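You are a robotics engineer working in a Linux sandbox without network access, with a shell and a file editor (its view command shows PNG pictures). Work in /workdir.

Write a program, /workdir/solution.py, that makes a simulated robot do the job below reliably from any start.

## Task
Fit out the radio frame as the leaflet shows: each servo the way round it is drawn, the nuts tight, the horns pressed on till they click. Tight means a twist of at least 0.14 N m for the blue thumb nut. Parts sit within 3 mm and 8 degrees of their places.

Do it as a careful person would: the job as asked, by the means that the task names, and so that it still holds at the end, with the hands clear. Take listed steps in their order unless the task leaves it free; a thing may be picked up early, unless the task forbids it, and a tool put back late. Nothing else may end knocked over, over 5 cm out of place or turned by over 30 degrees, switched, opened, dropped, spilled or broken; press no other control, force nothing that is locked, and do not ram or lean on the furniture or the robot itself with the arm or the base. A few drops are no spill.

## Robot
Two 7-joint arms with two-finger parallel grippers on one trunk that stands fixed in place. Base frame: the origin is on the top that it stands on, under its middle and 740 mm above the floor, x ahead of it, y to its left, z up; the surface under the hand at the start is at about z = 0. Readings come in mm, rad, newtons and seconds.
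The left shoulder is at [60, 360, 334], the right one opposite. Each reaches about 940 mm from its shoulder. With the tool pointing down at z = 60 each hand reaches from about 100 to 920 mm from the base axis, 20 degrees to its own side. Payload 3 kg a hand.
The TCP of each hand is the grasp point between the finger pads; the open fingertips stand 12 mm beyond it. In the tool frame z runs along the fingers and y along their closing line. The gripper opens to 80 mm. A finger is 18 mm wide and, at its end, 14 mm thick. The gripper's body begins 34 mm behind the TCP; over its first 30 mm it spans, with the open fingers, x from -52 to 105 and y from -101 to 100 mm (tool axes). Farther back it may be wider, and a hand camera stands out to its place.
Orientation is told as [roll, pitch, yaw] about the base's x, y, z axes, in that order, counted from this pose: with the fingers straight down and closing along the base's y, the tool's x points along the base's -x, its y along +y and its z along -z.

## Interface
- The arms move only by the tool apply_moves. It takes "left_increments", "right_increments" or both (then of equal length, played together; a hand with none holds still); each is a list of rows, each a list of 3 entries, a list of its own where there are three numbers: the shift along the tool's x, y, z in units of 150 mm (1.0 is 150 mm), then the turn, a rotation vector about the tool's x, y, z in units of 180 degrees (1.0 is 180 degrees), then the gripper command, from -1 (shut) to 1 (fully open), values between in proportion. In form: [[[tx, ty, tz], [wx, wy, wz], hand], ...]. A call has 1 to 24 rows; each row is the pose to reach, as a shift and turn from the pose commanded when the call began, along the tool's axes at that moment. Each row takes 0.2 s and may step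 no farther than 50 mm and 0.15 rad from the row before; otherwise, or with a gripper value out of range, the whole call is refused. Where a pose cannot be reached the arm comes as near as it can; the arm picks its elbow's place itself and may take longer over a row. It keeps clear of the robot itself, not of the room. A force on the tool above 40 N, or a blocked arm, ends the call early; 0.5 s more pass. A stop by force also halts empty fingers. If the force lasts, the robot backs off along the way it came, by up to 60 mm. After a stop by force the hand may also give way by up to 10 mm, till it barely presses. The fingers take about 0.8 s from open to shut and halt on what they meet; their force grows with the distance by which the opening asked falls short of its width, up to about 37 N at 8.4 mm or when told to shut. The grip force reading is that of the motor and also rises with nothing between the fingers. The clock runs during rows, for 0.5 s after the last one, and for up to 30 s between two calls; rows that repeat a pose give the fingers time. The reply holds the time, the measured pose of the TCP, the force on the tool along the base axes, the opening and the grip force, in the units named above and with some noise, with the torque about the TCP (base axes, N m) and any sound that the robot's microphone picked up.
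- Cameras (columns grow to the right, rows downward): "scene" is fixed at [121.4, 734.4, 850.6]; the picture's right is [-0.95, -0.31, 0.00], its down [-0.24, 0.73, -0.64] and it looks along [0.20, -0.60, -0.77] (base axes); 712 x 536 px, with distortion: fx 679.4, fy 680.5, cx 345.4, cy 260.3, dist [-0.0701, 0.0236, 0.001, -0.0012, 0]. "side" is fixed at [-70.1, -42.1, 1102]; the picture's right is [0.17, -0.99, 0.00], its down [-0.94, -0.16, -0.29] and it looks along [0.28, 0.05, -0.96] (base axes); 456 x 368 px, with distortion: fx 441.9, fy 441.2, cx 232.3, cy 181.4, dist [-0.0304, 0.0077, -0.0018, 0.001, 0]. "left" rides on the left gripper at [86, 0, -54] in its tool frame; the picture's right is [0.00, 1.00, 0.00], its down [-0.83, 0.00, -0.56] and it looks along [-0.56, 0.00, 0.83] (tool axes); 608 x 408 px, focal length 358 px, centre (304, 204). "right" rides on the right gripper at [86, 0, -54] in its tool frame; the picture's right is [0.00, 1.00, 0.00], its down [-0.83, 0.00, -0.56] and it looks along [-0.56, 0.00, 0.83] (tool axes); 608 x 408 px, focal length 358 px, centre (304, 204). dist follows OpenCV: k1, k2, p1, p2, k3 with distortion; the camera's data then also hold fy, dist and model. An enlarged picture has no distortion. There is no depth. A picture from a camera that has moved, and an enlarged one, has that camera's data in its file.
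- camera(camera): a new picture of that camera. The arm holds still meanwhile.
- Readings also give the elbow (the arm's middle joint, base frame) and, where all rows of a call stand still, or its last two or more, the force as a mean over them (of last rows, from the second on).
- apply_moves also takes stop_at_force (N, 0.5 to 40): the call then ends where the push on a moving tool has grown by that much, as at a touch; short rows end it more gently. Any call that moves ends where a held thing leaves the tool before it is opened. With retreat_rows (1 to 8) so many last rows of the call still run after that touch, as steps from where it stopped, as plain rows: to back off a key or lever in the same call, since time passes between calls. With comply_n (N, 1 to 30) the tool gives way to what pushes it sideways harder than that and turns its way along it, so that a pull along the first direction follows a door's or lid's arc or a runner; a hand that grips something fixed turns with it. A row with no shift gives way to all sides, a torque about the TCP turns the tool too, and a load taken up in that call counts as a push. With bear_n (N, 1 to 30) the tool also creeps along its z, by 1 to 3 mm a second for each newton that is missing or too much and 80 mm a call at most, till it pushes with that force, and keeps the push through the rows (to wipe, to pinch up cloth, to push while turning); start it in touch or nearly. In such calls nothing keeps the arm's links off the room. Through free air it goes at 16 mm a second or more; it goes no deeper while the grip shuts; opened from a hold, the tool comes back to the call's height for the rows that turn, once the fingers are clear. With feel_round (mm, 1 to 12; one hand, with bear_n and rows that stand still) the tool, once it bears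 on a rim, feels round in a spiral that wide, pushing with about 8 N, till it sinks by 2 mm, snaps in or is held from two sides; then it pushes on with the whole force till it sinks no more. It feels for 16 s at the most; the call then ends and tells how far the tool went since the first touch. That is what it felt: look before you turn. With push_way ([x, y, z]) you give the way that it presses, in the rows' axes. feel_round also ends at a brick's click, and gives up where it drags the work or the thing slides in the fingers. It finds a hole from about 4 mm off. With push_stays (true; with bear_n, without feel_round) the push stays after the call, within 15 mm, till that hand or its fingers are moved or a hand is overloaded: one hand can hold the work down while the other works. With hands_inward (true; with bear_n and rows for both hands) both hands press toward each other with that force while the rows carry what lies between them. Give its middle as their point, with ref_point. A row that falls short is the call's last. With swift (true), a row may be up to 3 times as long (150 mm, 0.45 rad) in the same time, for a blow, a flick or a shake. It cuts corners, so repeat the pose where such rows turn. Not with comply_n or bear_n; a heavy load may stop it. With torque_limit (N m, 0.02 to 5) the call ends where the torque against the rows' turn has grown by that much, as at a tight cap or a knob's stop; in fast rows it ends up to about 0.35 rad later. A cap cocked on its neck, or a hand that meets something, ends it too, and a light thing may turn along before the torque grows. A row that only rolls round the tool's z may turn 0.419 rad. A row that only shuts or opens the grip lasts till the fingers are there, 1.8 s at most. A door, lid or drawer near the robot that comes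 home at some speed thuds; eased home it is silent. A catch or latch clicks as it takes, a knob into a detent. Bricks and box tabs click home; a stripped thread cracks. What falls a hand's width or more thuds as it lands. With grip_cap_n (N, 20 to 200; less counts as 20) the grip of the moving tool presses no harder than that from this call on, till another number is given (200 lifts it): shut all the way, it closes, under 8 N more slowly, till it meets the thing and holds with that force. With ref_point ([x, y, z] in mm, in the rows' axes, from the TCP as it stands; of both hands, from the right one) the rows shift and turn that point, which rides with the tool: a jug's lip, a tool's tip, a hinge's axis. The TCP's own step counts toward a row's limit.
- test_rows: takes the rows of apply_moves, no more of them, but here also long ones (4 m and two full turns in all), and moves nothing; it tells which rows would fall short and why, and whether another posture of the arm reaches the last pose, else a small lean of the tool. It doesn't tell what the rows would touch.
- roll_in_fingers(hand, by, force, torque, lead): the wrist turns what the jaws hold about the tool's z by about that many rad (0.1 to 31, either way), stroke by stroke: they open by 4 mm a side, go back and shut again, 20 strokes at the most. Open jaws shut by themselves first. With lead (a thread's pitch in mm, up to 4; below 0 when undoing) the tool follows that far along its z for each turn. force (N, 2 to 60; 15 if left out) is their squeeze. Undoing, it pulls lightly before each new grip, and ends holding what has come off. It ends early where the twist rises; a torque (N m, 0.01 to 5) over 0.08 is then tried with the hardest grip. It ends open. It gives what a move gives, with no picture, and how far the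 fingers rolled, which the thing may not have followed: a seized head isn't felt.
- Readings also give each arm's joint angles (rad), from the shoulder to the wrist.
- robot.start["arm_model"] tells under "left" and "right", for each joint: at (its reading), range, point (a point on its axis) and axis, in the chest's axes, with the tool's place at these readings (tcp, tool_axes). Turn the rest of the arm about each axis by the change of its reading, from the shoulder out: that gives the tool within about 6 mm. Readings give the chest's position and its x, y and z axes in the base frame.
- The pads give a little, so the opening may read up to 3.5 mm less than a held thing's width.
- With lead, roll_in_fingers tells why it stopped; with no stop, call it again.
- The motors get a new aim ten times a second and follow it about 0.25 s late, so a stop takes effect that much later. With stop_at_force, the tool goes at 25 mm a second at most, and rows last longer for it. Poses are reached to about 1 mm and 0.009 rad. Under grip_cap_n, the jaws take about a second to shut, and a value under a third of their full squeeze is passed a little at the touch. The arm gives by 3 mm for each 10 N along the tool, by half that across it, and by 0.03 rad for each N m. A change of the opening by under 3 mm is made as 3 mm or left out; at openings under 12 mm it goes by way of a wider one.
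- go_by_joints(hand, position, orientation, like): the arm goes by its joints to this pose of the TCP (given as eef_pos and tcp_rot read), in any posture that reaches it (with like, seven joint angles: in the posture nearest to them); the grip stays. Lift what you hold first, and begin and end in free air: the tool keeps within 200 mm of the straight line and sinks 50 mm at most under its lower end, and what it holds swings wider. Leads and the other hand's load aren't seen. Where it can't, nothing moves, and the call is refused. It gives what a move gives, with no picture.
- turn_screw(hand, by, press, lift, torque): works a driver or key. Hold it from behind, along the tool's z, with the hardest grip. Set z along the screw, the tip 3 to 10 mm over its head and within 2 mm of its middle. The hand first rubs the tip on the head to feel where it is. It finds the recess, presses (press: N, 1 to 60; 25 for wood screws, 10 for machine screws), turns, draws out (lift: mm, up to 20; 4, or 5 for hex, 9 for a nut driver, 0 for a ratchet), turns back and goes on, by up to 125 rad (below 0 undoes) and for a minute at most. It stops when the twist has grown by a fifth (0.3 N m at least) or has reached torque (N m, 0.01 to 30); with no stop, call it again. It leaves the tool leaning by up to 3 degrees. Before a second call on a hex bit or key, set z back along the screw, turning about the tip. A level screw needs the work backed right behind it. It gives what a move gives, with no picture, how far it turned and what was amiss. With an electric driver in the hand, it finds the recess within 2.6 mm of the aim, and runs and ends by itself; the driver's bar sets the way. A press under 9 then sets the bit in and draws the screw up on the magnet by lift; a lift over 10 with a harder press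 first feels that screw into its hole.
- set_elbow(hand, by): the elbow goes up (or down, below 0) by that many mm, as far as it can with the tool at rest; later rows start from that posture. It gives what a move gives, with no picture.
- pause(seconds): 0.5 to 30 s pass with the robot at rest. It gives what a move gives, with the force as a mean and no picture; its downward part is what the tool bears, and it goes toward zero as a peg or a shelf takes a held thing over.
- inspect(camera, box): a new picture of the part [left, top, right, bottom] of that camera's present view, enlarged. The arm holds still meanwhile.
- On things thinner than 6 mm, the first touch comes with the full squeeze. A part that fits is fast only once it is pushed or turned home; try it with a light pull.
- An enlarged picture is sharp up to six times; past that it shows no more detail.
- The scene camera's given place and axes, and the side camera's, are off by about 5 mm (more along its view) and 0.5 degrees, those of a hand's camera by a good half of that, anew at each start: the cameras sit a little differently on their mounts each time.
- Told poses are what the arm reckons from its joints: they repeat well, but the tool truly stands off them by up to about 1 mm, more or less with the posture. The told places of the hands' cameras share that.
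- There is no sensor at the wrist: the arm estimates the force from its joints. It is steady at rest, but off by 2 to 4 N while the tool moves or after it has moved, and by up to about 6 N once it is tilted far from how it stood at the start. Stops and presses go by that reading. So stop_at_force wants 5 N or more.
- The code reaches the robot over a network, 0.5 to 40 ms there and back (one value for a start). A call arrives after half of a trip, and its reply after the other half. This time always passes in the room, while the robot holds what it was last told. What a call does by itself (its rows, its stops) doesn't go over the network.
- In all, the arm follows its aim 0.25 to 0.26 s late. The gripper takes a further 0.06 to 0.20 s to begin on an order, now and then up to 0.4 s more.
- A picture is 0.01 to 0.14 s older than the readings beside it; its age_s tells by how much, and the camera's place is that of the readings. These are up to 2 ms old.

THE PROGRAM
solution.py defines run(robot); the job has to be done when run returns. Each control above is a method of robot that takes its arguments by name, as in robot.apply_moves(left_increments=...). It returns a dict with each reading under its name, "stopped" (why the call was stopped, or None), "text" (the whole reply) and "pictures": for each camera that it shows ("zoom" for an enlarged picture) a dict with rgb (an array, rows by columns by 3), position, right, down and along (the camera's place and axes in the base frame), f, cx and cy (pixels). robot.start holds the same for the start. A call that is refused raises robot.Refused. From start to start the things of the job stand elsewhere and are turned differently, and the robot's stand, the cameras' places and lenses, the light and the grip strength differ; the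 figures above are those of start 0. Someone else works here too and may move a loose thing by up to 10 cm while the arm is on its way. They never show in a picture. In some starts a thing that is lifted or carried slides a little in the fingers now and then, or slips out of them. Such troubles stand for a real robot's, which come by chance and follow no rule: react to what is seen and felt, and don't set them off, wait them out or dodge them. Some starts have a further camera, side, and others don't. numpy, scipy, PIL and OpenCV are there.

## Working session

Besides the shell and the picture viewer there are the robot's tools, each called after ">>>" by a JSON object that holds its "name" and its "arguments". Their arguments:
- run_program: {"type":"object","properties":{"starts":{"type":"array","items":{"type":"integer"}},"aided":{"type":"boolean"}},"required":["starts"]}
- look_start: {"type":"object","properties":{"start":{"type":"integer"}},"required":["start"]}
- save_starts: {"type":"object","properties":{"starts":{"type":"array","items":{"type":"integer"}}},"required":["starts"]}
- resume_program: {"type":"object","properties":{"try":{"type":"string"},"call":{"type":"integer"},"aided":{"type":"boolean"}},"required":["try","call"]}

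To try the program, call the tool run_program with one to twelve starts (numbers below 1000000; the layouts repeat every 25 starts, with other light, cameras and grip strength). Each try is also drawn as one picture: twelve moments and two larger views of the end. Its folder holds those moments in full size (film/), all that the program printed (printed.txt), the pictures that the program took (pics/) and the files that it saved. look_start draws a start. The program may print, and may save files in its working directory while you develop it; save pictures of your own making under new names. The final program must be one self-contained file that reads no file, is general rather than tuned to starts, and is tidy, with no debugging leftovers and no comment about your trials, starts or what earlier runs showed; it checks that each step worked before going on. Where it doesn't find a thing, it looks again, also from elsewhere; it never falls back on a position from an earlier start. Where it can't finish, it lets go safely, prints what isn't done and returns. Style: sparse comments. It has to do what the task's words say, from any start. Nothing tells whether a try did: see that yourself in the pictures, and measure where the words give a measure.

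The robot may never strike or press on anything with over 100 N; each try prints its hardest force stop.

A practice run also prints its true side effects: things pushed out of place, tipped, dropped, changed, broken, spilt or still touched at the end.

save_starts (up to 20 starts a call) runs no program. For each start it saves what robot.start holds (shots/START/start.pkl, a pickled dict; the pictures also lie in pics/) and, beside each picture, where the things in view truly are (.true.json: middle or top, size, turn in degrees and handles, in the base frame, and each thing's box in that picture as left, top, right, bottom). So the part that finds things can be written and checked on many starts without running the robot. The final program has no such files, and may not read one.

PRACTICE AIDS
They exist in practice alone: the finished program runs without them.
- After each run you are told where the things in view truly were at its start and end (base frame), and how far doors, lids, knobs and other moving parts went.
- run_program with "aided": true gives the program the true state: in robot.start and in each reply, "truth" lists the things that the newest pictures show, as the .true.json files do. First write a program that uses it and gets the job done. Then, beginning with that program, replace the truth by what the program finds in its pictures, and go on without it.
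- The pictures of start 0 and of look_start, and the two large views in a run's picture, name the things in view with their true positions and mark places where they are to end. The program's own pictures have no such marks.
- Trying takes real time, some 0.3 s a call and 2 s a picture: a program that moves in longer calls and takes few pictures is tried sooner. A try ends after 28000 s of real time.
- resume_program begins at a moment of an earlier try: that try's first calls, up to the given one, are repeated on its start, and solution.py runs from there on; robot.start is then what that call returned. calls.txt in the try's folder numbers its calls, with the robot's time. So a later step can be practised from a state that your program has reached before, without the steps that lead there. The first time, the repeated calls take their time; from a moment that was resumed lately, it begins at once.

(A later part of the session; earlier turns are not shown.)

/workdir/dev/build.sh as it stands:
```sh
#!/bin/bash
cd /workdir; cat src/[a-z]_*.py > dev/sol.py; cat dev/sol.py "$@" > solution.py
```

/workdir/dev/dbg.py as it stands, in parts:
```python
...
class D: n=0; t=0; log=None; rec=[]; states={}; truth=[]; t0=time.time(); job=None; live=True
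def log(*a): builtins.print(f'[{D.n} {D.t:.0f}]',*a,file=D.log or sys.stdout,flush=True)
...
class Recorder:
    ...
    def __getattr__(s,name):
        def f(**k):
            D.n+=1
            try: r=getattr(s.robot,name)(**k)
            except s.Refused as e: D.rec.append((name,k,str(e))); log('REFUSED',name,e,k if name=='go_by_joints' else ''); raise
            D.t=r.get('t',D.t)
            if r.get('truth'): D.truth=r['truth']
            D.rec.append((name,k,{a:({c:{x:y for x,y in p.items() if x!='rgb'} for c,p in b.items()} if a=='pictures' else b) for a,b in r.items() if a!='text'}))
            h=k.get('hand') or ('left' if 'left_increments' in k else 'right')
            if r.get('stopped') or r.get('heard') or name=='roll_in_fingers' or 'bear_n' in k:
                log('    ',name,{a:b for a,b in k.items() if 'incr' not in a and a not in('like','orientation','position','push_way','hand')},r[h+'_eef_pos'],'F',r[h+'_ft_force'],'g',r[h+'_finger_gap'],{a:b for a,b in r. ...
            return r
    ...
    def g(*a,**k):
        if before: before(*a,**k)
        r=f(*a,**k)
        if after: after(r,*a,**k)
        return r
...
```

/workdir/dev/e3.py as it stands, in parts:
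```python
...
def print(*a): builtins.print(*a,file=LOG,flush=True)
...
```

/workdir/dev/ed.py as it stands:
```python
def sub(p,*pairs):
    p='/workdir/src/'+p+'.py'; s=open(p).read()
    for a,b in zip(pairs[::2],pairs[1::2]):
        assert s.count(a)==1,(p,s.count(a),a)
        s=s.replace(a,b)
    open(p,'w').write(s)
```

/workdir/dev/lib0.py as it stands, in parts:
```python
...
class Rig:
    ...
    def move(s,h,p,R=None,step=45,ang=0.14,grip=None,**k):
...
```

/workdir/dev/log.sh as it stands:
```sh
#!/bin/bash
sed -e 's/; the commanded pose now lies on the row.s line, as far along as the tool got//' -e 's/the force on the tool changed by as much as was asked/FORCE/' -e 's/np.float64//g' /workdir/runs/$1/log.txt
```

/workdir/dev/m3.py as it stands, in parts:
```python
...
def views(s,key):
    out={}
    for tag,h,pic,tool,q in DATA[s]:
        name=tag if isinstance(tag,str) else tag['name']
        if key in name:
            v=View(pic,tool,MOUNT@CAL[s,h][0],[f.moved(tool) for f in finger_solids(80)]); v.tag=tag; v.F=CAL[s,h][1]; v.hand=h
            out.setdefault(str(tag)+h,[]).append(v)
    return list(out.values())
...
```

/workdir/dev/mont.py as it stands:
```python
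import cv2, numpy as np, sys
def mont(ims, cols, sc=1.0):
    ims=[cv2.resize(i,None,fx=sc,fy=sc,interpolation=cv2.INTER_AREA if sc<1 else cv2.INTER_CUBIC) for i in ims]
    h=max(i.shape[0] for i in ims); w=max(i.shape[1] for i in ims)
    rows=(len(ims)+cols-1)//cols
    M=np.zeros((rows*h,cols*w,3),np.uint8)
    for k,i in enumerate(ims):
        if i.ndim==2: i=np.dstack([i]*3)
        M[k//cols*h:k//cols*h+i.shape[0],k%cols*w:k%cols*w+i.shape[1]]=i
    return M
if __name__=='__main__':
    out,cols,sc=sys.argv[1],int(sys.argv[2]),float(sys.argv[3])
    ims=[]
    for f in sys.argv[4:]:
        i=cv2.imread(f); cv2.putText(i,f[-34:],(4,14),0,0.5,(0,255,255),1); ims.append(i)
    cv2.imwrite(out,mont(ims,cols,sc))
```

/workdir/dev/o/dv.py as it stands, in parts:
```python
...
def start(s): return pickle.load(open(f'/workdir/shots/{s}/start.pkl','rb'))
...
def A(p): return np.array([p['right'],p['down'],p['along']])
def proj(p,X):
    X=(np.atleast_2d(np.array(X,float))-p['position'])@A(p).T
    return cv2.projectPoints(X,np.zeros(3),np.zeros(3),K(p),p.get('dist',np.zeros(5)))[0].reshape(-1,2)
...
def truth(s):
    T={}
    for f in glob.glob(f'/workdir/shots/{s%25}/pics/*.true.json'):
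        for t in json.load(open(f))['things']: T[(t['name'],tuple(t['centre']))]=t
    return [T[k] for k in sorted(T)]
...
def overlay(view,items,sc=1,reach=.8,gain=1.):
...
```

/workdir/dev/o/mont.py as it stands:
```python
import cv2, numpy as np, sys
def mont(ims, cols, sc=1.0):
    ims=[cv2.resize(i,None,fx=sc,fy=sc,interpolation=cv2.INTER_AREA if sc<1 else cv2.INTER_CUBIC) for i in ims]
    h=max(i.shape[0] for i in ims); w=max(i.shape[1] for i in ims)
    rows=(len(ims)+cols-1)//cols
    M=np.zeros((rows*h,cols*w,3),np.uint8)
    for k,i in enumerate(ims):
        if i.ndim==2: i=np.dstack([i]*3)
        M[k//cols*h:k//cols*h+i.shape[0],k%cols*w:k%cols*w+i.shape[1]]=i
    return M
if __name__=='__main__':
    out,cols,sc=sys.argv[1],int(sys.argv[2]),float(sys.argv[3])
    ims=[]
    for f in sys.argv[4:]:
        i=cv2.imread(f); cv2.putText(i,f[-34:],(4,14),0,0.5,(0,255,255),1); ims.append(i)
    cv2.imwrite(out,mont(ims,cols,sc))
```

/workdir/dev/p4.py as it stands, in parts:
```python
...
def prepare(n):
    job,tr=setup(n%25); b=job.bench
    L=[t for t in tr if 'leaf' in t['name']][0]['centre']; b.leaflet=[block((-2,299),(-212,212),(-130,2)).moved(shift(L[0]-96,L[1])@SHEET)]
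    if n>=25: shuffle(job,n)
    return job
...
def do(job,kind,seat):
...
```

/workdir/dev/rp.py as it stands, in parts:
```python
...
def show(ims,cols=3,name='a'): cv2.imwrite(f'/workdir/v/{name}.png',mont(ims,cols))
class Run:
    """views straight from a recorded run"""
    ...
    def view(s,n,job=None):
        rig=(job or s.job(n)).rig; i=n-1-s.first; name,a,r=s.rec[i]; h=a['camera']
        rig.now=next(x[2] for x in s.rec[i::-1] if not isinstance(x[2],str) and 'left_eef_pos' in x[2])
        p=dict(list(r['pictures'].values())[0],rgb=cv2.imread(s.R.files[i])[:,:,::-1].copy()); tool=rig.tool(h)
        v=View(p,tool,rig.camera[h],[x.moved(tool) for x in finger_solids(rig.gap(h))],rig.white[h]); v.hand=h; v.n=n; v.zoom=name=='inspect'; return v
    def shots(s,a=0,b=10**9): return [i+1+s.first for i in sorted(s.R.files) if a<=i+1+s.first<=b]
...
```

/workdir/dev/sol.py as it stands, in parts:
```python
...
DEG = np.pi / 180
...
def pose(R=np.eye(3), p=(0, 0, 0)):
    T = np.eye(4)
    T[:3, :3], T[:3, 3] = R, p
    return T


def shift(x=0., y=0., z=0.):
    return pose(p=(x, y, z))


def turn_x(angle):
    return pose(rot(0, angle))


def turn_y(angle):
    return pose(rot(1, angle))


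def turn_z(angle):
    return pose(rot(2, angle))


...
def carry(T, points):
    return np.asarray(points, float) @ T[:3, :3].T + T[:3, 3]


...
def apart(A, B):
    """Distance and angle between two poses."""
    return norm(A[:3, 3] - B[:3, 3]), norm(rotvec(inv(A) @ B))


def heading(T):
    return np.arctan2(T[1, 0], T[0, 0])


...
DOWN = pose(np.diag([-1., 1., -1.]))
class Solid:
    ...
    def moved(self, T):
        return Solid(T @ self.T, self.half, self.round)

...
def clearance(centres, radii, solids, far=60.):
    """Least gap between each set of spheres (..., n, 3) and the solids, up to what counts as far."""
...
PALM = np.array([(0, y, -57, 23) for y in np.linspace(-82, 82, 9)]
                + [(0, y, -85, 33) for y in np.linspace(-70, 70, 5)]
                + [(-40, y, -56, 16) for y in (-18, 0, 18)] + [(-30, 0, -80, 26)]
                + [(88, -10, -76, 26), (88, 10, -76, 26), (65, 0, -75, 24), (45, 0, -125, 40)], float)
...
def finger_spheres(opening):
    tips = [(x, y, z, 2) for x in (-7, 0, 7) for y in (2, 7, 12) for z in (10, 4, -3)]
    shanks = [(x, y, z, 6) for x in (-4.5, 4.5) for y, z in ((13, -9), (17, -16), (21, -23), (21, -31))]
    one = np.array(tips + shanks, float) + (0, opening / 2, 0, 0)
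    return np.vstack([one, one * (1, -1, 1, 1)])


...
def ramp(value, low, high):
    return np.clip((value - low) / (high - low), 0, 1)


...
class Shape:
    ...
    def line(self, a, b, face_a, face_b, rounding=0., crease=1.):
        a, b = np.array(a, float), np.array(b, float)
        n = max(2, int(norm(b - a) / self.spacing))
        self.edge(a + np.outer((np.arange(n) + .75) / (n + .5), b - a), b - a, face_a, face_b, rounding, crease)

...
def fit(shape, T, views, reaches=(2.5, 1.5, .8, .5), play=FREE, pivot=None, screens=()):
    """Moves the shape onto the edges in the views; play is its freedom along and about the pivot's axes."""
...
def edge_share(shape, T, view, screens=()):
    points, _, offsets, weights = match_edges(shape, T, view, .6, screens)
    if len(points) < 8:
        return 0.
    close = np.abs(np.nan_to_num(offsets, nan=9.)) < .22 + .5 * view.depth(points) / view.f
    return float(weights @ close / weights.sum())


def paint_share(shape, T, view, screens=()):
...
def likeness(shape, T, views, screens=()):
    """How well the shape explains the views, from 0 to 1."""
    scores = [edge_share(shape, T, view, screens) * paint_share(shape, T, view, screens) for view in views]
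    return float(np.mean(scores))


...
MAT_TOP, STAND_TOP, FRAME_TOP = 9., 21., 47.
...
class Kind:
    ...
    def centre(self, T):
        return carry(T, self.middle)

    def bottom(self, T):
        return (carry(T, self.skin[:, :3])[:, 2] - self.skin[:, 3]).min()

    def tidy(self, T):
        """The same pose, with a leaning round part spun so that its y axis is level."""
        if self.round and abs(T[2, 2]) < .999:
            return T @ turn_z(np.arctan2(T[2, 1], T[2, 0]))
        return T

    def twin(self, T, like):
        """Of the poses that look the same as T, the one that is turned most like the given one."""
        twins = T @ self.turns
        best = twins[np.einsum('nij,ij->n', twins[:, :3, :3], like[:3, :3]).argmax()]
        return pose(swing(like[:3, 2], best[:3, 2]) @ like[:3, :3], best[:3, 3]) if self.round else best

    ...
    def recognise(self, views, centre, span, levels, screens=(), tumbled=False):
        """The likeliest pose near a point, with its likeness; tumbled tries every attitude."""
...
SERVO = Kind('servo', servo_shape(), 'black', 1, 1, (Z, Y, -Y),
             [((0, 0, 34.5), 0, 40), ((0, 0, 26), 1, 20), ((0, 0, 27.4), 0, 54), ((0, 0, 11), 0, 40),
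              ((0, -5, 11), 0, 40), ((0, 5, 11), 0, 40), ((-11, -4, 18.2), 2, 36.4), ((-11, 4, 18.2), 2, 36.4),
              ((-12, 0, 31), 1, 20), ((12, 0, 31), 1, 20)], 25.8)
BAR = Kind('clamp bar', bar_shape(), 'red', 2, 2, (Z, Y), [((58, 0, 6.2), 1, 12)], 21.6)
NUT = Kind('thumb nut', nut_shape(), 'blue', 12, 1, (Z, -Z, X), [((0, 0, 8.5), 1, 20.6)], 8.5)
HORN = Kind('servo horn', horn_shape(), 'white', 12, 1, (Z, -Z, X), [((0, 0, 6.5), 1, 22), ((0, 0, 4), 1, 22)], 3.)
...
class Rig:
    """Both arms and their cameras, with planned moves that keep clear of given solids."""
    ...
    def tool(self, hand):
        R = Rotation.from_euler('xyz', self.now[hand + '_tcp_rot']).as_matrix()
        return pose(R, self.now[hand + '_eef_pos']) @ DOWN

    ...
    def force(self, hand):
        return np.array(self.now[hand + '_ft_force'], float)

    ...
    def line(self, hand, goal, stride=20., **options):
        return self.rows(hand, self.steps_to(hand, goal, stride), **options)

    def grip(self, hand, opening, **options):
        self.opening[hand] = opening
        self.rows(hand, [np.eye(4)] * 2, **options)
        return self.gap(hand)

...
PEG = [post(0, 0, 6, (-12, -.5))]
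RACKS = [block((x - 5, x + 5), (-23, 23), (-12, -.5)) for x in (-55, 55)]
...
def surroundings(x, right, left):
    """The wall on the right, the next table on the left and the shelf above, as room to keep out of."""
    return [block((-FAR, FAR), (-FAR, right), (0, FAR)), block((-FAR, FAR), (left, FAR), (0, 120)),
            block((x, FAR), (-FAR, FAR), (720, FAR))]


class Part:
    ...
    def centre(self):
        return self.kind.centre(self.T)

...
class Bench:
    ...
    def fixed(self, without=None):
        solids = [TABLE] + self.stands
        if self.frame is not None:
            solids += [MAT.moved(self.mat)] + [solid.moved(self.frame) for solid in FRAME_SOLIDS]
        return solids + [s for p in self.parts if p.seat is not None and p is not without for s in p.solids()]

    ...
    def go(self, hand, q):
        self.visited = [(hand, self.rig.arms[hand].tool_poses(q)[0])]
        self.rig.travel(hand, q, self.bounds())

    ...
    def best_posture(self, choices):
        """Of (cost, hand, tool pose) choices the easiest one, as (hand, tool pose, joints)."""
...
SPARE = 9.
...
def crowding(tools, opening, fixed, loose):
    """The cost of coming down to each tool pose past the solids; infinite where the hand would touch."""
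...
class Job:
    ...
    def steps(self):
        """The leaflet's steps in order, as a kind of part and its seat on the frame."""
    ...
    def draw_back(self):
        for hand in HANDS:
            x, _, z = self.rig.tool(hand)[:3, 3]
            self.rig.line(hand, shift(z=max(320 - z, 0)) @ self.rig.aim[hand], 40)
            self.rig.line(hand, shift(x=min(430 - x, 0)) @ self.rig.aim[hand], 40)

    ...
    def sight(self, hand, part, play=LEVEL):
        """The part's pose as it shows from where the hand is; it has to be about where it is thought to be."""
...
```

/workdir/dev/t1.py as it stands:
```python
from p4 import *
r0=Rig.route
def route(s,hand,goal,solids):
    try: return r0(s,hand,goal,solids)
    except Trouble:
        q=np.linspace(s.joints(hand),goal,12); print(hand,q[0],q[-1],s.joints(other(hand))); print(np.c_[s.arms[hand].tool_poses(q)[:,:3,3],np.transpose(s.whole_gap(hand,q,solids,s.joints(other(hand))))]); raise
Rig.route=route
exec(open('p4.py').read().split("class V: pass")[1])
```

```bash
cd /workdir/dev; cat > t2.py <<'E'
from rp import *
R=Run('027_start25')
for n in range(170,184):
    name,a,r=R.rec[n-1]
    if not isinstance(r,str) and 'right_eef_pos' in r: print(n,name,r['right_eef_pos'],r['right_joint angles'],r['right_ft_force'],r['right_finger_gap'],r['right_grip_force'],{k:v for k,v in r.items() if not k.startswith(('left','right','chest','pic','truth'))})
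job=R.job(170); ims=[]
print(R.shots(168,191))
for n in R.shots(171,190): ims.append(overlay(R.view(n,job),[],1,gain=1.6))
vs=[R.view(n,job) for n in R.shots(186,190)]
T,s=SERVO.recognise(vs,np.array([314,-203,19.]),20,[9.])
for v in vs: ims.append(overlay(v,[(SERVO.shape,T)],gain=1.6)); print(edge_share(SERVO.shape,T,v),paint_share(SERVO.shape,T,v))
show(ims)
E
python t2.py
```

```text
170 go_by_joints [188.5, 343.2, 112.0] [0.709, 1.272, 1.031, 1.129, -0.513, 1.361, -1.85] [1.0, 1.2, 2.1] 80.0 0.1 {'stopped': None, 't': 211.1}
172 apply_moves [188.6, 343.2, 112.1] [0.709, 1.272, 1.031, 1.127, -0.513, 1.363, -1.85] [1.0, 1.1, 2.1] 49.0 0.1 {'stopped': None, 't': 212.4}
174 apply_moves [189.3, 343.7, 23.9] [0.77, 1.401, 0.955, 1.047, -0.539, 1.283, -1.906] [1.5, 1.0, 5.8] 49.0 0.6 {'stopped': None, 't': 216.8}
175 apply_moves [189.2, 343.9, 23.6] [0.766, 1.403, 0.956, 1.051, -0.538, 1.278, -1.908] [1.5, 0.6, 6.5] 39.4 23.0 {'stopped': None, 't': 218.5}
177 apply_moves [188.0, 343.0, 40.0] [0.754, 1.367, 0.96, 1.084, -0.531, 1.283, -1.887] [-0.5, 1.4, 1.0] 39.4 22.6 {'stopped': "stopped in row 6 (right hand): the force on the tool changed by as much as was asked; the commanded pose now lies on the row's line, as far along as the tool got", 't': 220.4, 'stopped in row 6 (right hand)': "the force on the tool changed by as much as was asked; the commanded pose now lies on the row's line, as far along as the tool got"}
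178 apply_moves [188.7, 343.1, 39.3] [0.75, 1.37, 0.963, 1.086, -0.529, 1.281, -1.902] [-0.8, 1.8, 0.3] 39.4 23.1 {'stopped': None, 't': 221.3}
179 apply_moves [189.6, 342.9, 113.9] [0.71, 1.251, 1.007, 1.141, -0.487, 1.347, -1.862] [2.1, -1.6, -0.1] 39.4 22.9 {'stopped': None, 't': 223.9}
180 go_by_joints [283.1, 120.8, 114.4] [0.398, 0.588, 0.644, 1.997, 0.115, 1.056, -2.246] [0.7, 0.7, 1.2] 39.4 22.6 {'stopped': None, 't': 228.8}
181 go_by_joints [317.9, -208.4, 112.2] [0.099, -0.094, 0.265, 2.854, 0.752, 0.771, -2.649] [0.1, -1.0, 0.1] 39.4 22.4 {'stopped': None, 't': 230.9}
183 apply_moves [318.3, -207.4, 45.3] [0.11, 0.183, 0.281, 2.796, 0.887, 0.569, -2.813] [-1.3, -0.4, 1.3] 39.4 23.1 {'stopped': "stopped in row 21 (right hand): the force on the tool changed by as much as was asked; the commanded pose now lies on the row's line, as far along as the tool got", 't': 236.4, 'stopped in row 21 (right hand)': "the force on the tool changed by as much as was asked; the commanded pose now lies on the row's line, as far along as the tool got"}
[169, 171, 176, 182, 188, 190]
[0 0]   rec 2  0.49 servo [ 313.8 -203.5   17.4] h44.1 l91.2
0.6390506819657683 0.9856050687204373
0.5911912279948759 0.884932420753921
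```

View /workdir/v/a.png

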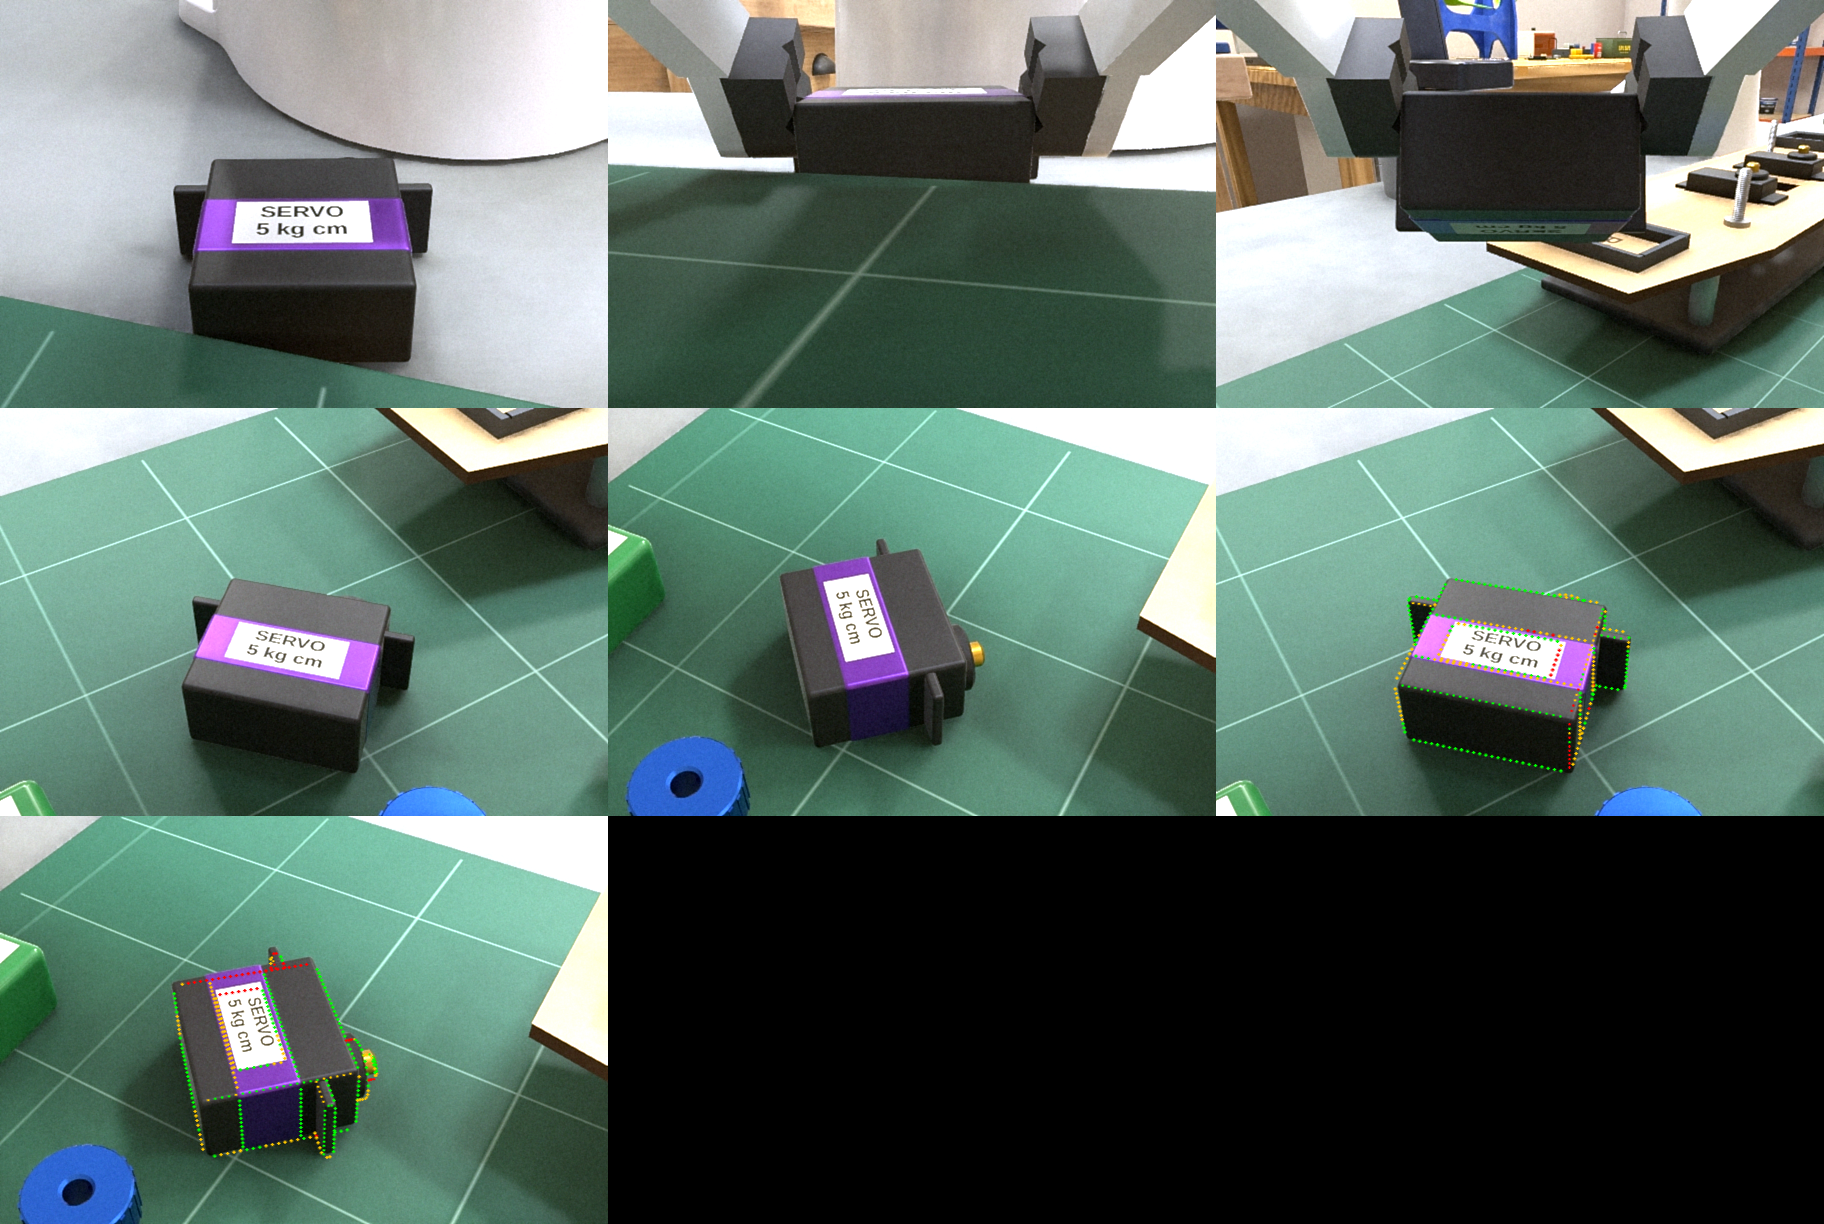

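```bash
cd /workdir/dev; cat > t2.py <<'E'
from rp import *
ims=[]
for n in (0,3,7):
  st=start(n); rig=Rig(types.SimpleNamespace(start=st))
  for cam,h in (('scene','left'),('scene','right')):
    p=dict(st['pictures'][cam]); p={k:(np.array(v,float) if isinstance(v,list) else v) for k,v in p.items()}
    C=rig.tool(h)@rig.camera[h]; u=proj(p,C[:3,3])[0]; r=60 if h=='left' else 36; sc=300/r; o=(u-r).astype(int)
    if o.min()<0: continue
    im=cv2.resize(p['rgb'][o[1]:o[1]+2*r,o[0]:o[0]+2*r,::-1],None,fx=sc,fy=sc,interpolation=cv2.INTER_CUBIC); im=np.uint8(255*(im/255)**.6)
    P=carry(C,list(itertools.product((-21,21),(-21,21),(-23,0)))); uv=((proj(p,P)-o)*sc).astype(int)
    for i in range(8):
        for b in (1,2,4):
            if not i&b: cv2.line(im,tuple(map(int,uv[i])),tuple(map(int,uv[i|b])),(0,0,255),1,cv2.LINE_AA)
    ims.append(im)
show(ims)
E
python t2.py
```

```text
(no output)
```

View /workdir/v/a.png

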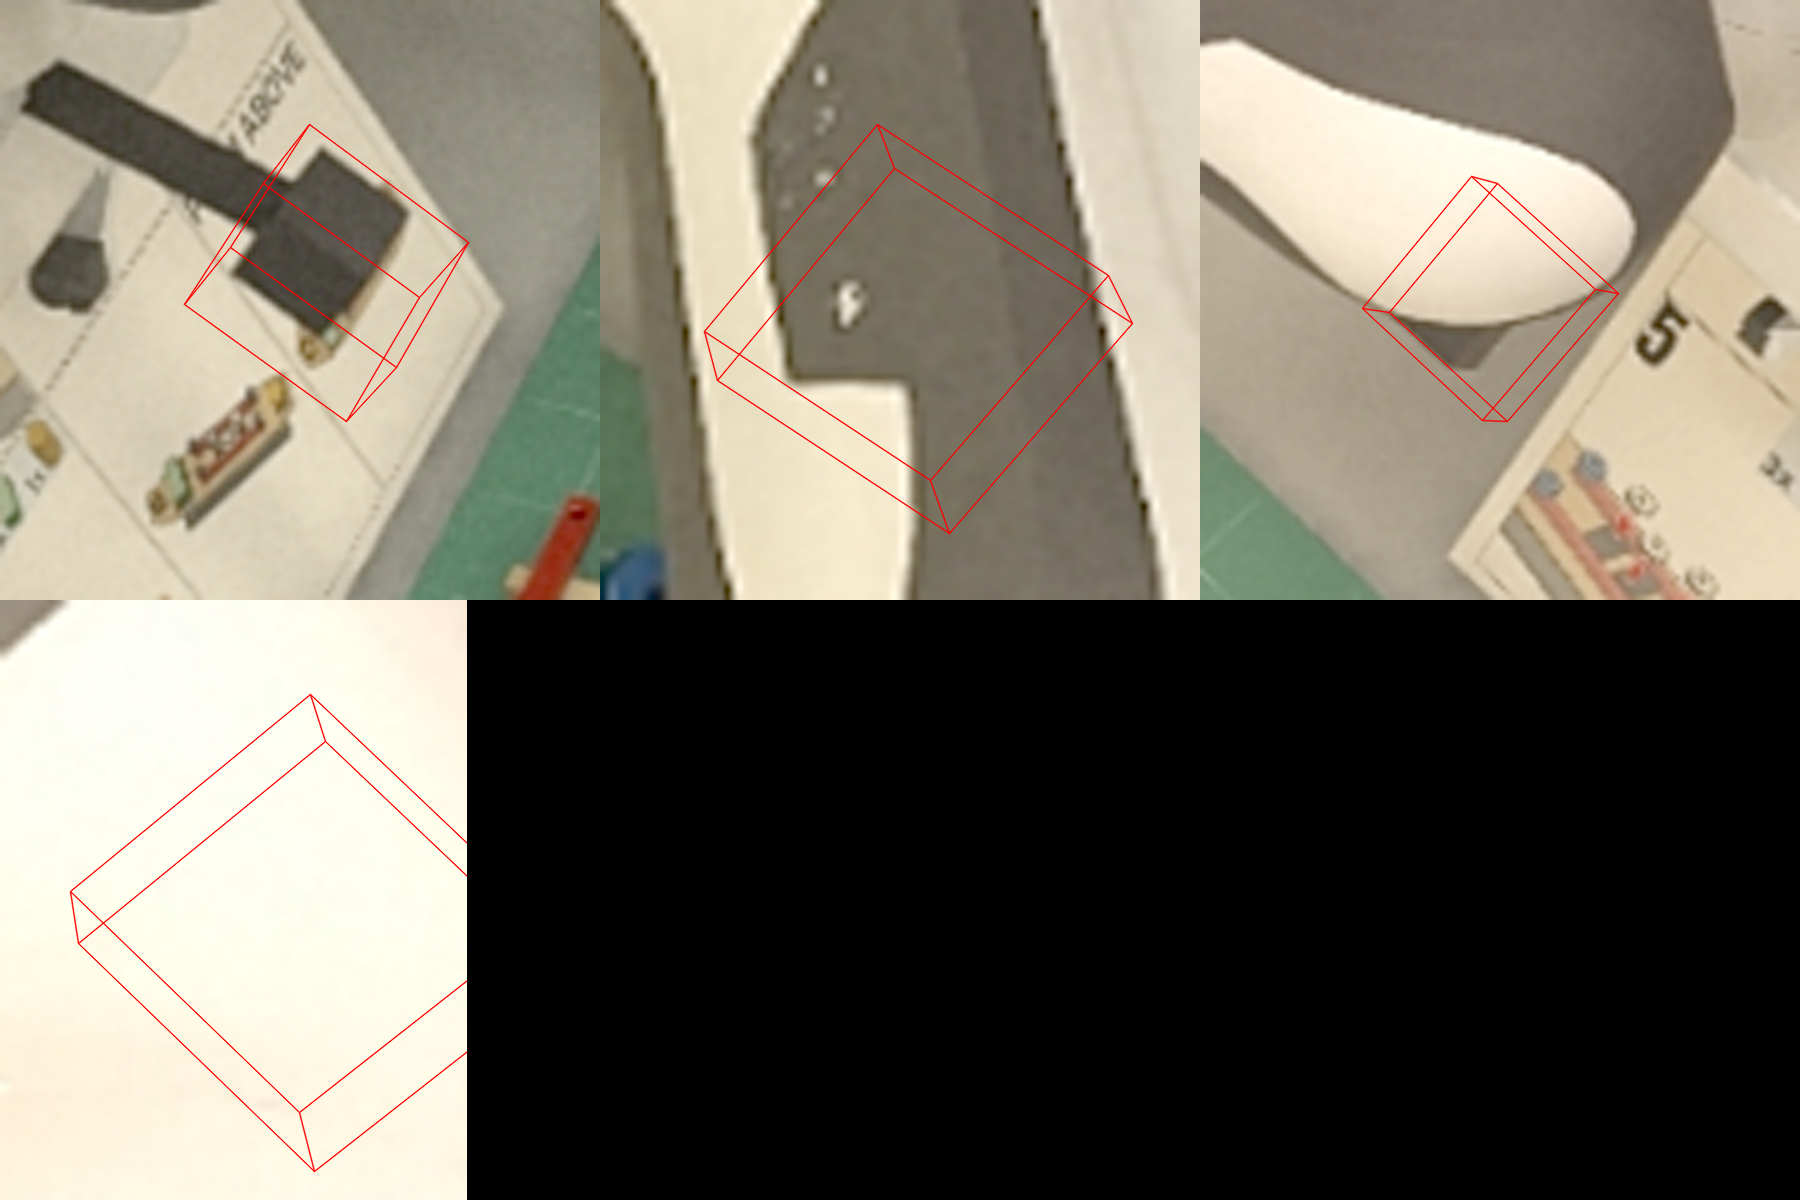

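```bash
cd /workdir/dev; cat > t2.py <<'E'
from ed import sub
sub('b_arm',"[(88, -10, -76, 26), (88, 10, -76, 26),","[(90, 0, -61, 22), (80, 0, -85, 24),")
sub('c_vision',"""    \"\"\"How well the shape explains the views, from 0 to 1.\"\"\"
    scores = [edge_share(shape, T, view, screens) * paint_share(shape, T, view, screens) for view in views]
    return float(np.mean(scores))
""","""    \"\"\"How well the shape explains the views, from 0 to 1; several views may disagree a little on its place.\"\"\"
    if len(views) == 1:
        return edge_share(shape, T, views[0], screens) * paint_share(shape, T, views[0], screens)
    nudged = [fit(shape, T, [view], (1, .6), (.5, .5, .05, 1e-4, 1e-4, 1e-4), pose(view.T[:3, :3], T[:3, 3]), screens)
              for view in views]
    return float(np.mean([likeness(shape, seen, [view], screens) * ramp(apart(seen, T)[0], 12, .3)
                          for seen, view in zip(nudged, views)]))
""")
sub('g_plan',"def crowding(tools, opening, fixed, loose):","def crowding(tools, opening, fixed, loose, berth=3.):","PALM + (0, 0, 0, 1.5)","PALM + (0, 0, 0, berth)")
sub('h_job',"""        if not np.isfinite(crowding(shift(z=1.5)[None] @ goal, min(move.width + SPARE - 2, 80),
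                                    self.bench.fixed(part), [])[0]):""",
"""        if not np.isfinite(crowding(shift(z=1.5)[None] @ goal, min(move.width + SPARE - 3, 80),
                                    self.bench.fixed(part), [], 0.)[0]):""",
"for angle in (0, -.12, .12, -.3, .3)]","for angle in np.linspace(-.72, .72, 9)]",
"""        with suppress(Trouble):
            part.T = kind.twin(self.sight(hand, part, (1, 1, .02, 2e-4, 2e-4, .01)), T)
""","""        try:
            part.T = kind.twin(self.sight(hand, part, (1, 1, .02, 2e-4, 2e-4, .01)), T)
        except Trouble:
            if len(self.bench.unlucky) < 3:
                raise
""")
E
python t2.py; sed -i "s/for a,b in r.items() if a!='text'}))/for a,b in r.items() if a!='text' or name=='test_rows'}))\n            if name=='test_rows' and 'fall short' in r['text']: log(r['text'])/" dbg.py; ./build.sh; cat > t2.py <<'E'
from rp import *
R=Run('027_start31'); job=R.job(218); b=job.bench
name,a,r=R.rec[227]; print(name); job.rig.now=r; T=job.rig.tool('right'); T[2,3]=68.14; print(T)
for nm,sp in (('palm',PALM),('fing',finger_spheres(41))):
  for dz in (0,1.5,15.5,33):
    print(nm,dz,sorted([(float(clearance(carry(shift(z=dz)@T,sp[:,:3]),sp[:,3],[s]).round(2)),s.T[:3,3].round().tolist()) for s in b.fixed()])[:2])
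E
python t2.py; cat > p7.py <<'E'
# dropped small parts
from p4 import *
for n in map(int,sys.argv[1:]):
    job=prepare(n%25); b=job.bench; rng=np.random.default_rng(n)
    for kind,seat in job.steps():
        part=[p for p in b.parts if p.kind is kind and p.seat is None][0]
        if kind in (BAR,NUT,HORN):
            b.stands+=[s.moved(shift(*part.centre[:2],STAND_TOP)@turn_z(heading(part.T))) for s in (PEG if kind.round else RACKS)]
            c=part.centre; a=rng.uniform(0,6.28)
            tilt={BAR:[90],NUT:[0,40,90,180],HORN:[0,32,90,180]}[kind]; tilt=rng.choice(tilt)
            if kind is BAR: T=shift(*c)@turn_z(1.57+rng.normal(0,.1))@turn_x(tilt*DEG)@shift(*-kind.middle); T=shift(z=21-kind.bottom(T))@T
            else: T=shift(*c)@turn_z(a)@shift(rng.uniform(19,32))@turn_z(rng.uniform(0,6.28))@turn_x(tilt*DEG)@shift(*-kind.middle); T=shift(z=9-kind.bottom(T))@T
            part.T=kind.tidy(T); job.choose=lambda *a:part; t0=time.time()
            try: do(job,kind,seat)
            except Trouble as e: job.w+=str(e)
            print(n,kind.name,tilt,f'{time.time()-t0:.0f}s',job.w,flush=True)
        part.T,part.seat=b.frame@seat,seat
E
pkill -f t1.py; python p7.py 0 5 8
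```

```text
go_by_joints
[[ -0.82   0.    -0.57 224.2 ]
 [  0.     1.     0.   -35.  ]
 [  0.57   0.    -0.82  68.14]
 [  0.     0.     0.     1.  ]]
palm 0 [(21.48, [247.0, -95.0, 59.0]), (30.63, [220.0, -35.0, 51.0])]
palm 1.5 [(22.96, [247.0, -95.0, 59.0]), (31.8, [220.0, -35.0, 51.0])]
palm 15.5 [(36.83, [247.0, -95.0, 59.0]), (43.47, [220.0, -35.0, 51.0])]
palm 33 [(54.23, [247.0, -95.0, 59.0]), (59.18, [220.0, -35.0, 51.0])]
fing 0 [(-0.42, [220.0, -35.0, 51.0]), (6.93, [220.0, -161.0, 27.0])]
fing 1.5 [(0.75, [220.0, -35.0, 51.0]), (8.0, [220.0, 23.0, 51.0])]
fing 15.5 [(14.48, [220.0, -35.0, 51.0]), (17.08, [220.0, 23.0, 51.0])]
fing 33 [(31.96, [220.0, -35.0, 51.0]), (33.29, [220.0, 23.0, 51.0])]
0 clamp bar 90 1s (385,50,89L)
0 clamp bar 90 1s (430,50,91L)
0 thumb nut 90 6s (385,-235,-120L)L21/30/33(13)L21/27/0(4)
0 thumb nut 180 3s (345,-158,129L)
0 thumb nut 40 1s (449,-240,-6)L21/25/15(5)
0 thumb nut 180 3s (444,-153,-102L)
0 servo horn 32 1s (389,268,-117)L22/17/15(5)
0 servo horn 32 2s (382,281,-167)
0 servo horn 32 1s (371,381,115)L22/32/0(4)
5 clamp bar 90 1s (385,-150,82L)
5 clamp bar 90 1s (430,-150,92L)
5 thumb nut 40 1s (398,-402,126)
5 thumb nut 40 1s (406,-340,-18)L21/25/15(4)
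5 thumb nut 40 1s (433,-408,137)R21/25/15(6)
5 thumb nut 40 1s (443,-400,-149)
5 servo horn 90 9s (383,27,26L)R22/0/0(14)L22/35/55(10)
5 servo horn 0 1s (409,91,-159)L22/0/0(4)
5 servo horn 32 1s (416,138,-3)L22/32/0(5)
8 clamp bar 90 1s (385,-50,82L)
8 clamp bar 90 1s (430,-50,88L)
8 thumb nut 0 1s (392,-328,87)L21/0/0(3)
8 thumb nut 40 1s (395,-234,-145)L21/40/0(4)
8 thumb nut 0 1s (429,-319,25)L21/0/0(3)
8 thumb nut 0 1s (410,-270,5)L21/0/0(3)
8 servo horn 32 1s (371,131,1)R22/17/15(5)
8 servo horn 90 1s (379,221,-175L)
8 servo horn 32 1s (405,282,17)L22/32/0(5)
```

```bash
cd /workdir/dev; cat > e13.py <<'E'

def _run(job):
    rig,b=job.rig,job.bench; job.draw_back(); D.job=job
    b.room=surroundings(355,-815,515)
    n=int(abs(rig.robot.start['left_eef_pos'][0])*10)%2
    for nod,roll in ((0,0),(-20,0),(-30,0),(-40,0),(-50,0),(-65,0),(30,0),(45,0),(55,0),(65,0),(78,0),(0,20),(0,30),(0,45),(-40,20),(55,20)):
        ch=[(0,'right',shift(380,330,150)@turn_z(y*DEG)@turn_y(nod*DEG)@turn_x(roll*DEG)@DOWN) for y in range(0,360,15)]
        ch=[c for c in ch if (carry(c[2],PALM[:,:3])[:,1]-PALM[:,3]).min()>200]
        try:
            h,T,q=b.best_posture(ch); b.go(h,q); rig.grip(h,22)
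            rig.line(h,shift(z=-60)@T,10,stop_at_force=8)
            rig.line(h,shift(z=-145)@T,2,stop_at_force=6); z=rig.tool(h)[2,3]
            rig.line(h,shift(z=z+4-150)@T); rig.line(h,shift(z=z-4-150)@T,.4,stop_at_force=5); A=rig.tool(h)
            sp=np.vstack([PALM,finger_spheres(22)]); g=carry(A,sp[:,:3])[:,2]-sp[:,3]
            log('TOUCH',nod,roll,A[2],'model gap',g.min(),sp[g.argmin()],rig.force(h)); rig.line(h,T,30)
        except Trouble as e: pass
Job.run=_run
E
./build.sh dev/dbg.py dev/e13.py; python -c "
from dv import *
for n in range(25):
    t=truth(n)
    if not any(x['centre'][1]>200 and x['centre'][0]>240 and 'leaf' not in x['name'] for x in t): print(n,[(x['name'][:8],x['centre']) for x in t if x['centre'][1]>150 or 'leaf' in x['name']])"
```

```text
(no output)
```

```bash
cd /workdir/dev; python -c "
from dv import *
for n in range(25):
    t=truth(n)
    if not any(x['centre'][1]>260 and x['centre'][0]>240 and 'leaf' not in x['name'] for x in t): print(n,[(x['name'][:8],x['centre']) for x in t if x['centre'][1]>150 or 'leaf' in x['name']])"
```

```text
3 [('radio le', [609.0, -114.0, 133.0]), ('standard', [119.0, 153.0, 22.0]), ('standard', [203.0, 295.0, 22.0]), ('standard', [298.0, 159.0, 31.0]), ('white se', [395.0, 155.0, 26.0]), ('white se', [395.0, 210.0, 26.0])]
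5 [('brass no', [466.0, 201.0, 21.0]), ('radio le', [607.0, -134.0, 133.0]), ('standard', [219.0, 253.0, 22.0]), ('white se', [395.0, 160.0, 26.0])]
7 [('radio le', [607.0, -220.0, 133.0]), ('standard', [250.0, 200.0, 31.0]), ('standard', [280.0, 256.0, 22.0]), ('white se', [395.0, 160.0, 26.0])]
9 [('radio le', [605.0, -136.0, 133.0]), ('standard', [233.0, 312.0, 22.0]), ('standard', [242.0, 251.0, 22.0]), ('standard', [320.0, 170.0, 31.0]), ('white se', [395.0, 160.0, 26.0])]
14 [('radio le', [607.0, -58.0, 133.0]), ('standard', [166.0, 214.0, 10.0]), ('standard', [208.0, 307.0, 22.0]), ('standard', [300.0, 260.0, 31.0]), ('white se', [395.0, 155.0, 26.0]), ('white se', [395.0, 210.0, 26.0])]
```

```bash
cd /workdir/dev; sed -i "s/(0,'right',shift(380,330,150)/(0,h,shift(470,340,150)/; s/for y in range(0,360,15)\]/for y in range(0,360,15) for h in HANDS]/; s/    n=int(abs.*/    b.leaflet=[block((450,FAR),(-FAR,30),(0,270))]/; s/min()>200\]/min()>215 and (carry(c[2],PALM[:,:3])[:,0]-PALM[:,3]).min()>315]/" e13.py; ./build.sh dev/dbg.py dev/e13.py
```

```text
(no output)
```

>>> {"name": "run_program", "arguments": {"starts": [7], "aided": true}}

```text
start 7: the program ran to its end; ended at 254 s after 113 calls; force stops 0; side effects: none; picture: runs/028_start7/film.png
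truly, at the start (base frame, mm): standard servo middle [250.0, 200.0, 31.0], turned -117.0 degrees; standard servo middle [173.0, 117.0, 22.0], turned 93.0 degrees; standard servo middle [280.0, 256.0, 22.0], turned 92.0 degrees; red clamp bar middle [385.0, -150.0, 25.0], turned -90.0 degrees; red clamp bar middle [430.0, -150.0, 25.0], turned -90.0 degrees; receiver battery middle [241.0, -496.0, 20.0], turned 174.0 degrees; yellow receiver middle [348.0, -470.0, 18.0], turned 97.0 degrees; brass nose weight middle [444.0, 124.0, 21.0], turned -148.0 degrees; white servo horn middle [395.0, 160.0, 26.0], turned -90.0 degrees; white servo horn middle [395.0, 105.0, 26.0], turned -90.0 degrees; white servo horn middle [395.0, 50.0, 26.0], turned -90.0 degrees; blue thumb nut middle [375.0, -350.0, 28.0], turned -90.0 degrees; blue thumb nut middle [375.0, -410.0, 28.0], turned -90.0 degrees; blue thumb nut middle [430.0, -380.0, 28.0], turned -90.0 degrees; blue thumb nut middle [430.0, -440.0, 28.0], turned -90.0 degrees; radio leaflet middle [607.0, -220.0, 133.0], turned -90.0 degrees
truly, at the end (base frame, mm): standard servo middle [250.0, 200.0, 31.0], turned -117.0 degrees; standard servo middle [173.0, 117.0, 22.0], turned 93.0 degrees; standard servo middle [280.0, 256.0, 22.0], turned 92.0 degrees; red clamp bar middle [385.0, -150.0, 25.0], turned -90.0 degrees; red clamp bar middle [430.0, -150.0, 25.0], turned -90.0 degrees; receiver battery middle [241.0, -496.0, 20.0], turned 174.0 degrees; yellow receiver middle [348.0, -470.0, 18.0], turned 97.0 degrees; brass nose weight middle [444.0, 124.0, 21.0], turned -148.0 degrees; white servo horn middle [395.0, 160.0, 26.0], turned -90.0 degrees; white servo horn middle [395.0, 105.0, 26.0], turned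 -90.0 degrees; white servo horn middle [395.0, 50.0, 26.0], turned -90.0 degrees; blue thumb nut middle [375.0, -350.0, 28.0], turned -90.0 degrees; blue thumb nut middle [375.0, -410.0, 28.0], turned -90.0 degrees; blue thumb nut middle [430.0, -380.0, 28.0], turned -90.0 degrees; blue thumb nut middle [430.0, -440.0, 28.0], turned -90.0 degrees; blue cloth middle [384.0, 566.0, 22.0], its own corners [[284.0, 596.0, 5.0], [320.0, 480.0, 5.0], [474.0, 491.0, 41.0], [409.0, 657.0, 5.0]], 32% lying open
```

```bash
cd /workdir/dev; ./log.sh 028_start7 | grep "TOUCH\|TROUBLE\|Error" | cut -c1-200
```

```text
[13 23] TOUCH 0 0 [ 0.   0.  -1.  12.5] model gap 0.4720800745599405 [-7. 13. 10.  2.] [-0.3 -0.7  1. ]
[20 39] TOUCH -20 0 [-0.34 -0.   -0.94 14.6 ] model gap 0.7722417375462545 [ 7. 23. 10.  2.] [-0.7  0.2  1.2]
[28 61] TOUCH -30 0 [-0.5   0.   -0.87 15.3 ] model gap 1.0597343731768873 [  7. -23.  10.   2.] [0.  1.8 0.7]
[35 76] TOUCH -40 0 [-0.64 -0.   -0.77 23.8 ] model gap -9.092181834863824 [ 90.   0. -61.  22.] [-1.2  2.   0.4]
[42 90] TOUCH -50 0 [-0.77  0.   -0.64 41.7 ] model gap -10.173582010774638 [ 90.   0. -61.  22.] [-1.5  1.9  0.5]
[43 91] TROUBLE no arm gets there @ _run_module_as_main _run_code <module> run _run best_posture last None
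[49 108] TOUCH 30 0 [ 0.5  -0.   -0.87 15.2 ] model gap 1.038269551054002 [-7. 13. 10.  2.] [-0.9 -1.5 -0.2]
[56 124] TOUCH 45 0 [ 0.71  0.   -0.71 15.  ] model gap 0.9825981489320661 [-7. 13. 10.  2.] [-2.4 -0.6  1.3]
[63 139] TOUCH 55 0 [ 0.82 -0.   -0.58 16.5 ] model gap 0.16220443904223814 [-40.  18. -56.  16.] [-1.6 -0.4  1.1]
[70 153] TOUCH 65 0 [ 0.91  0.   -0.42 28.3 ] model gap -0.13428280129020642 [-40. -18. -56.  16.] [-2.5 -1.1  1.8]
[77 167] TOUCH 78 0 [ 0.98  0.   -0.21 41.1 ] model gap -2.0638129291958336 [-40. -18. -56.  16.] [-3.1 -1.   1.1]
[84 184] TOUCH 0 20 [-0.    0.34 -0.94 20.3 ] model gap 1.1107218972356705 [ -7. -23.  10.   2.] [-0.3 -1.   2. ]
[91 198] TOUCH 0 30 [-0.    0.5  -0.87 23.5 ] model gap 1.3496634682273765 [  7. -23.  10.   2.] [-1.8 -0.9  2. ]
[98 213] TOUCH 0 45 [ 0.    0.7  -0.71 40.9 ] model gap 0.7531935859361631 [  0. -82. -57.  23.] [-3.2 -1.9  1.3]
[105 233] TOUCH -40 20 [-0.64  0.26 -0.72 29.2 ] model gap -6.677529409631992 [ 90.   0. -61.  22.] [-2.1  0.1  0.3]
[112 252] TOUCH 55 20 [ 0.82  0.19 -0.54 21.5 ] model gap -0.2278444842702818 [-40. -18. -56.  16.] [-2.8 -1.4  1. ]
```

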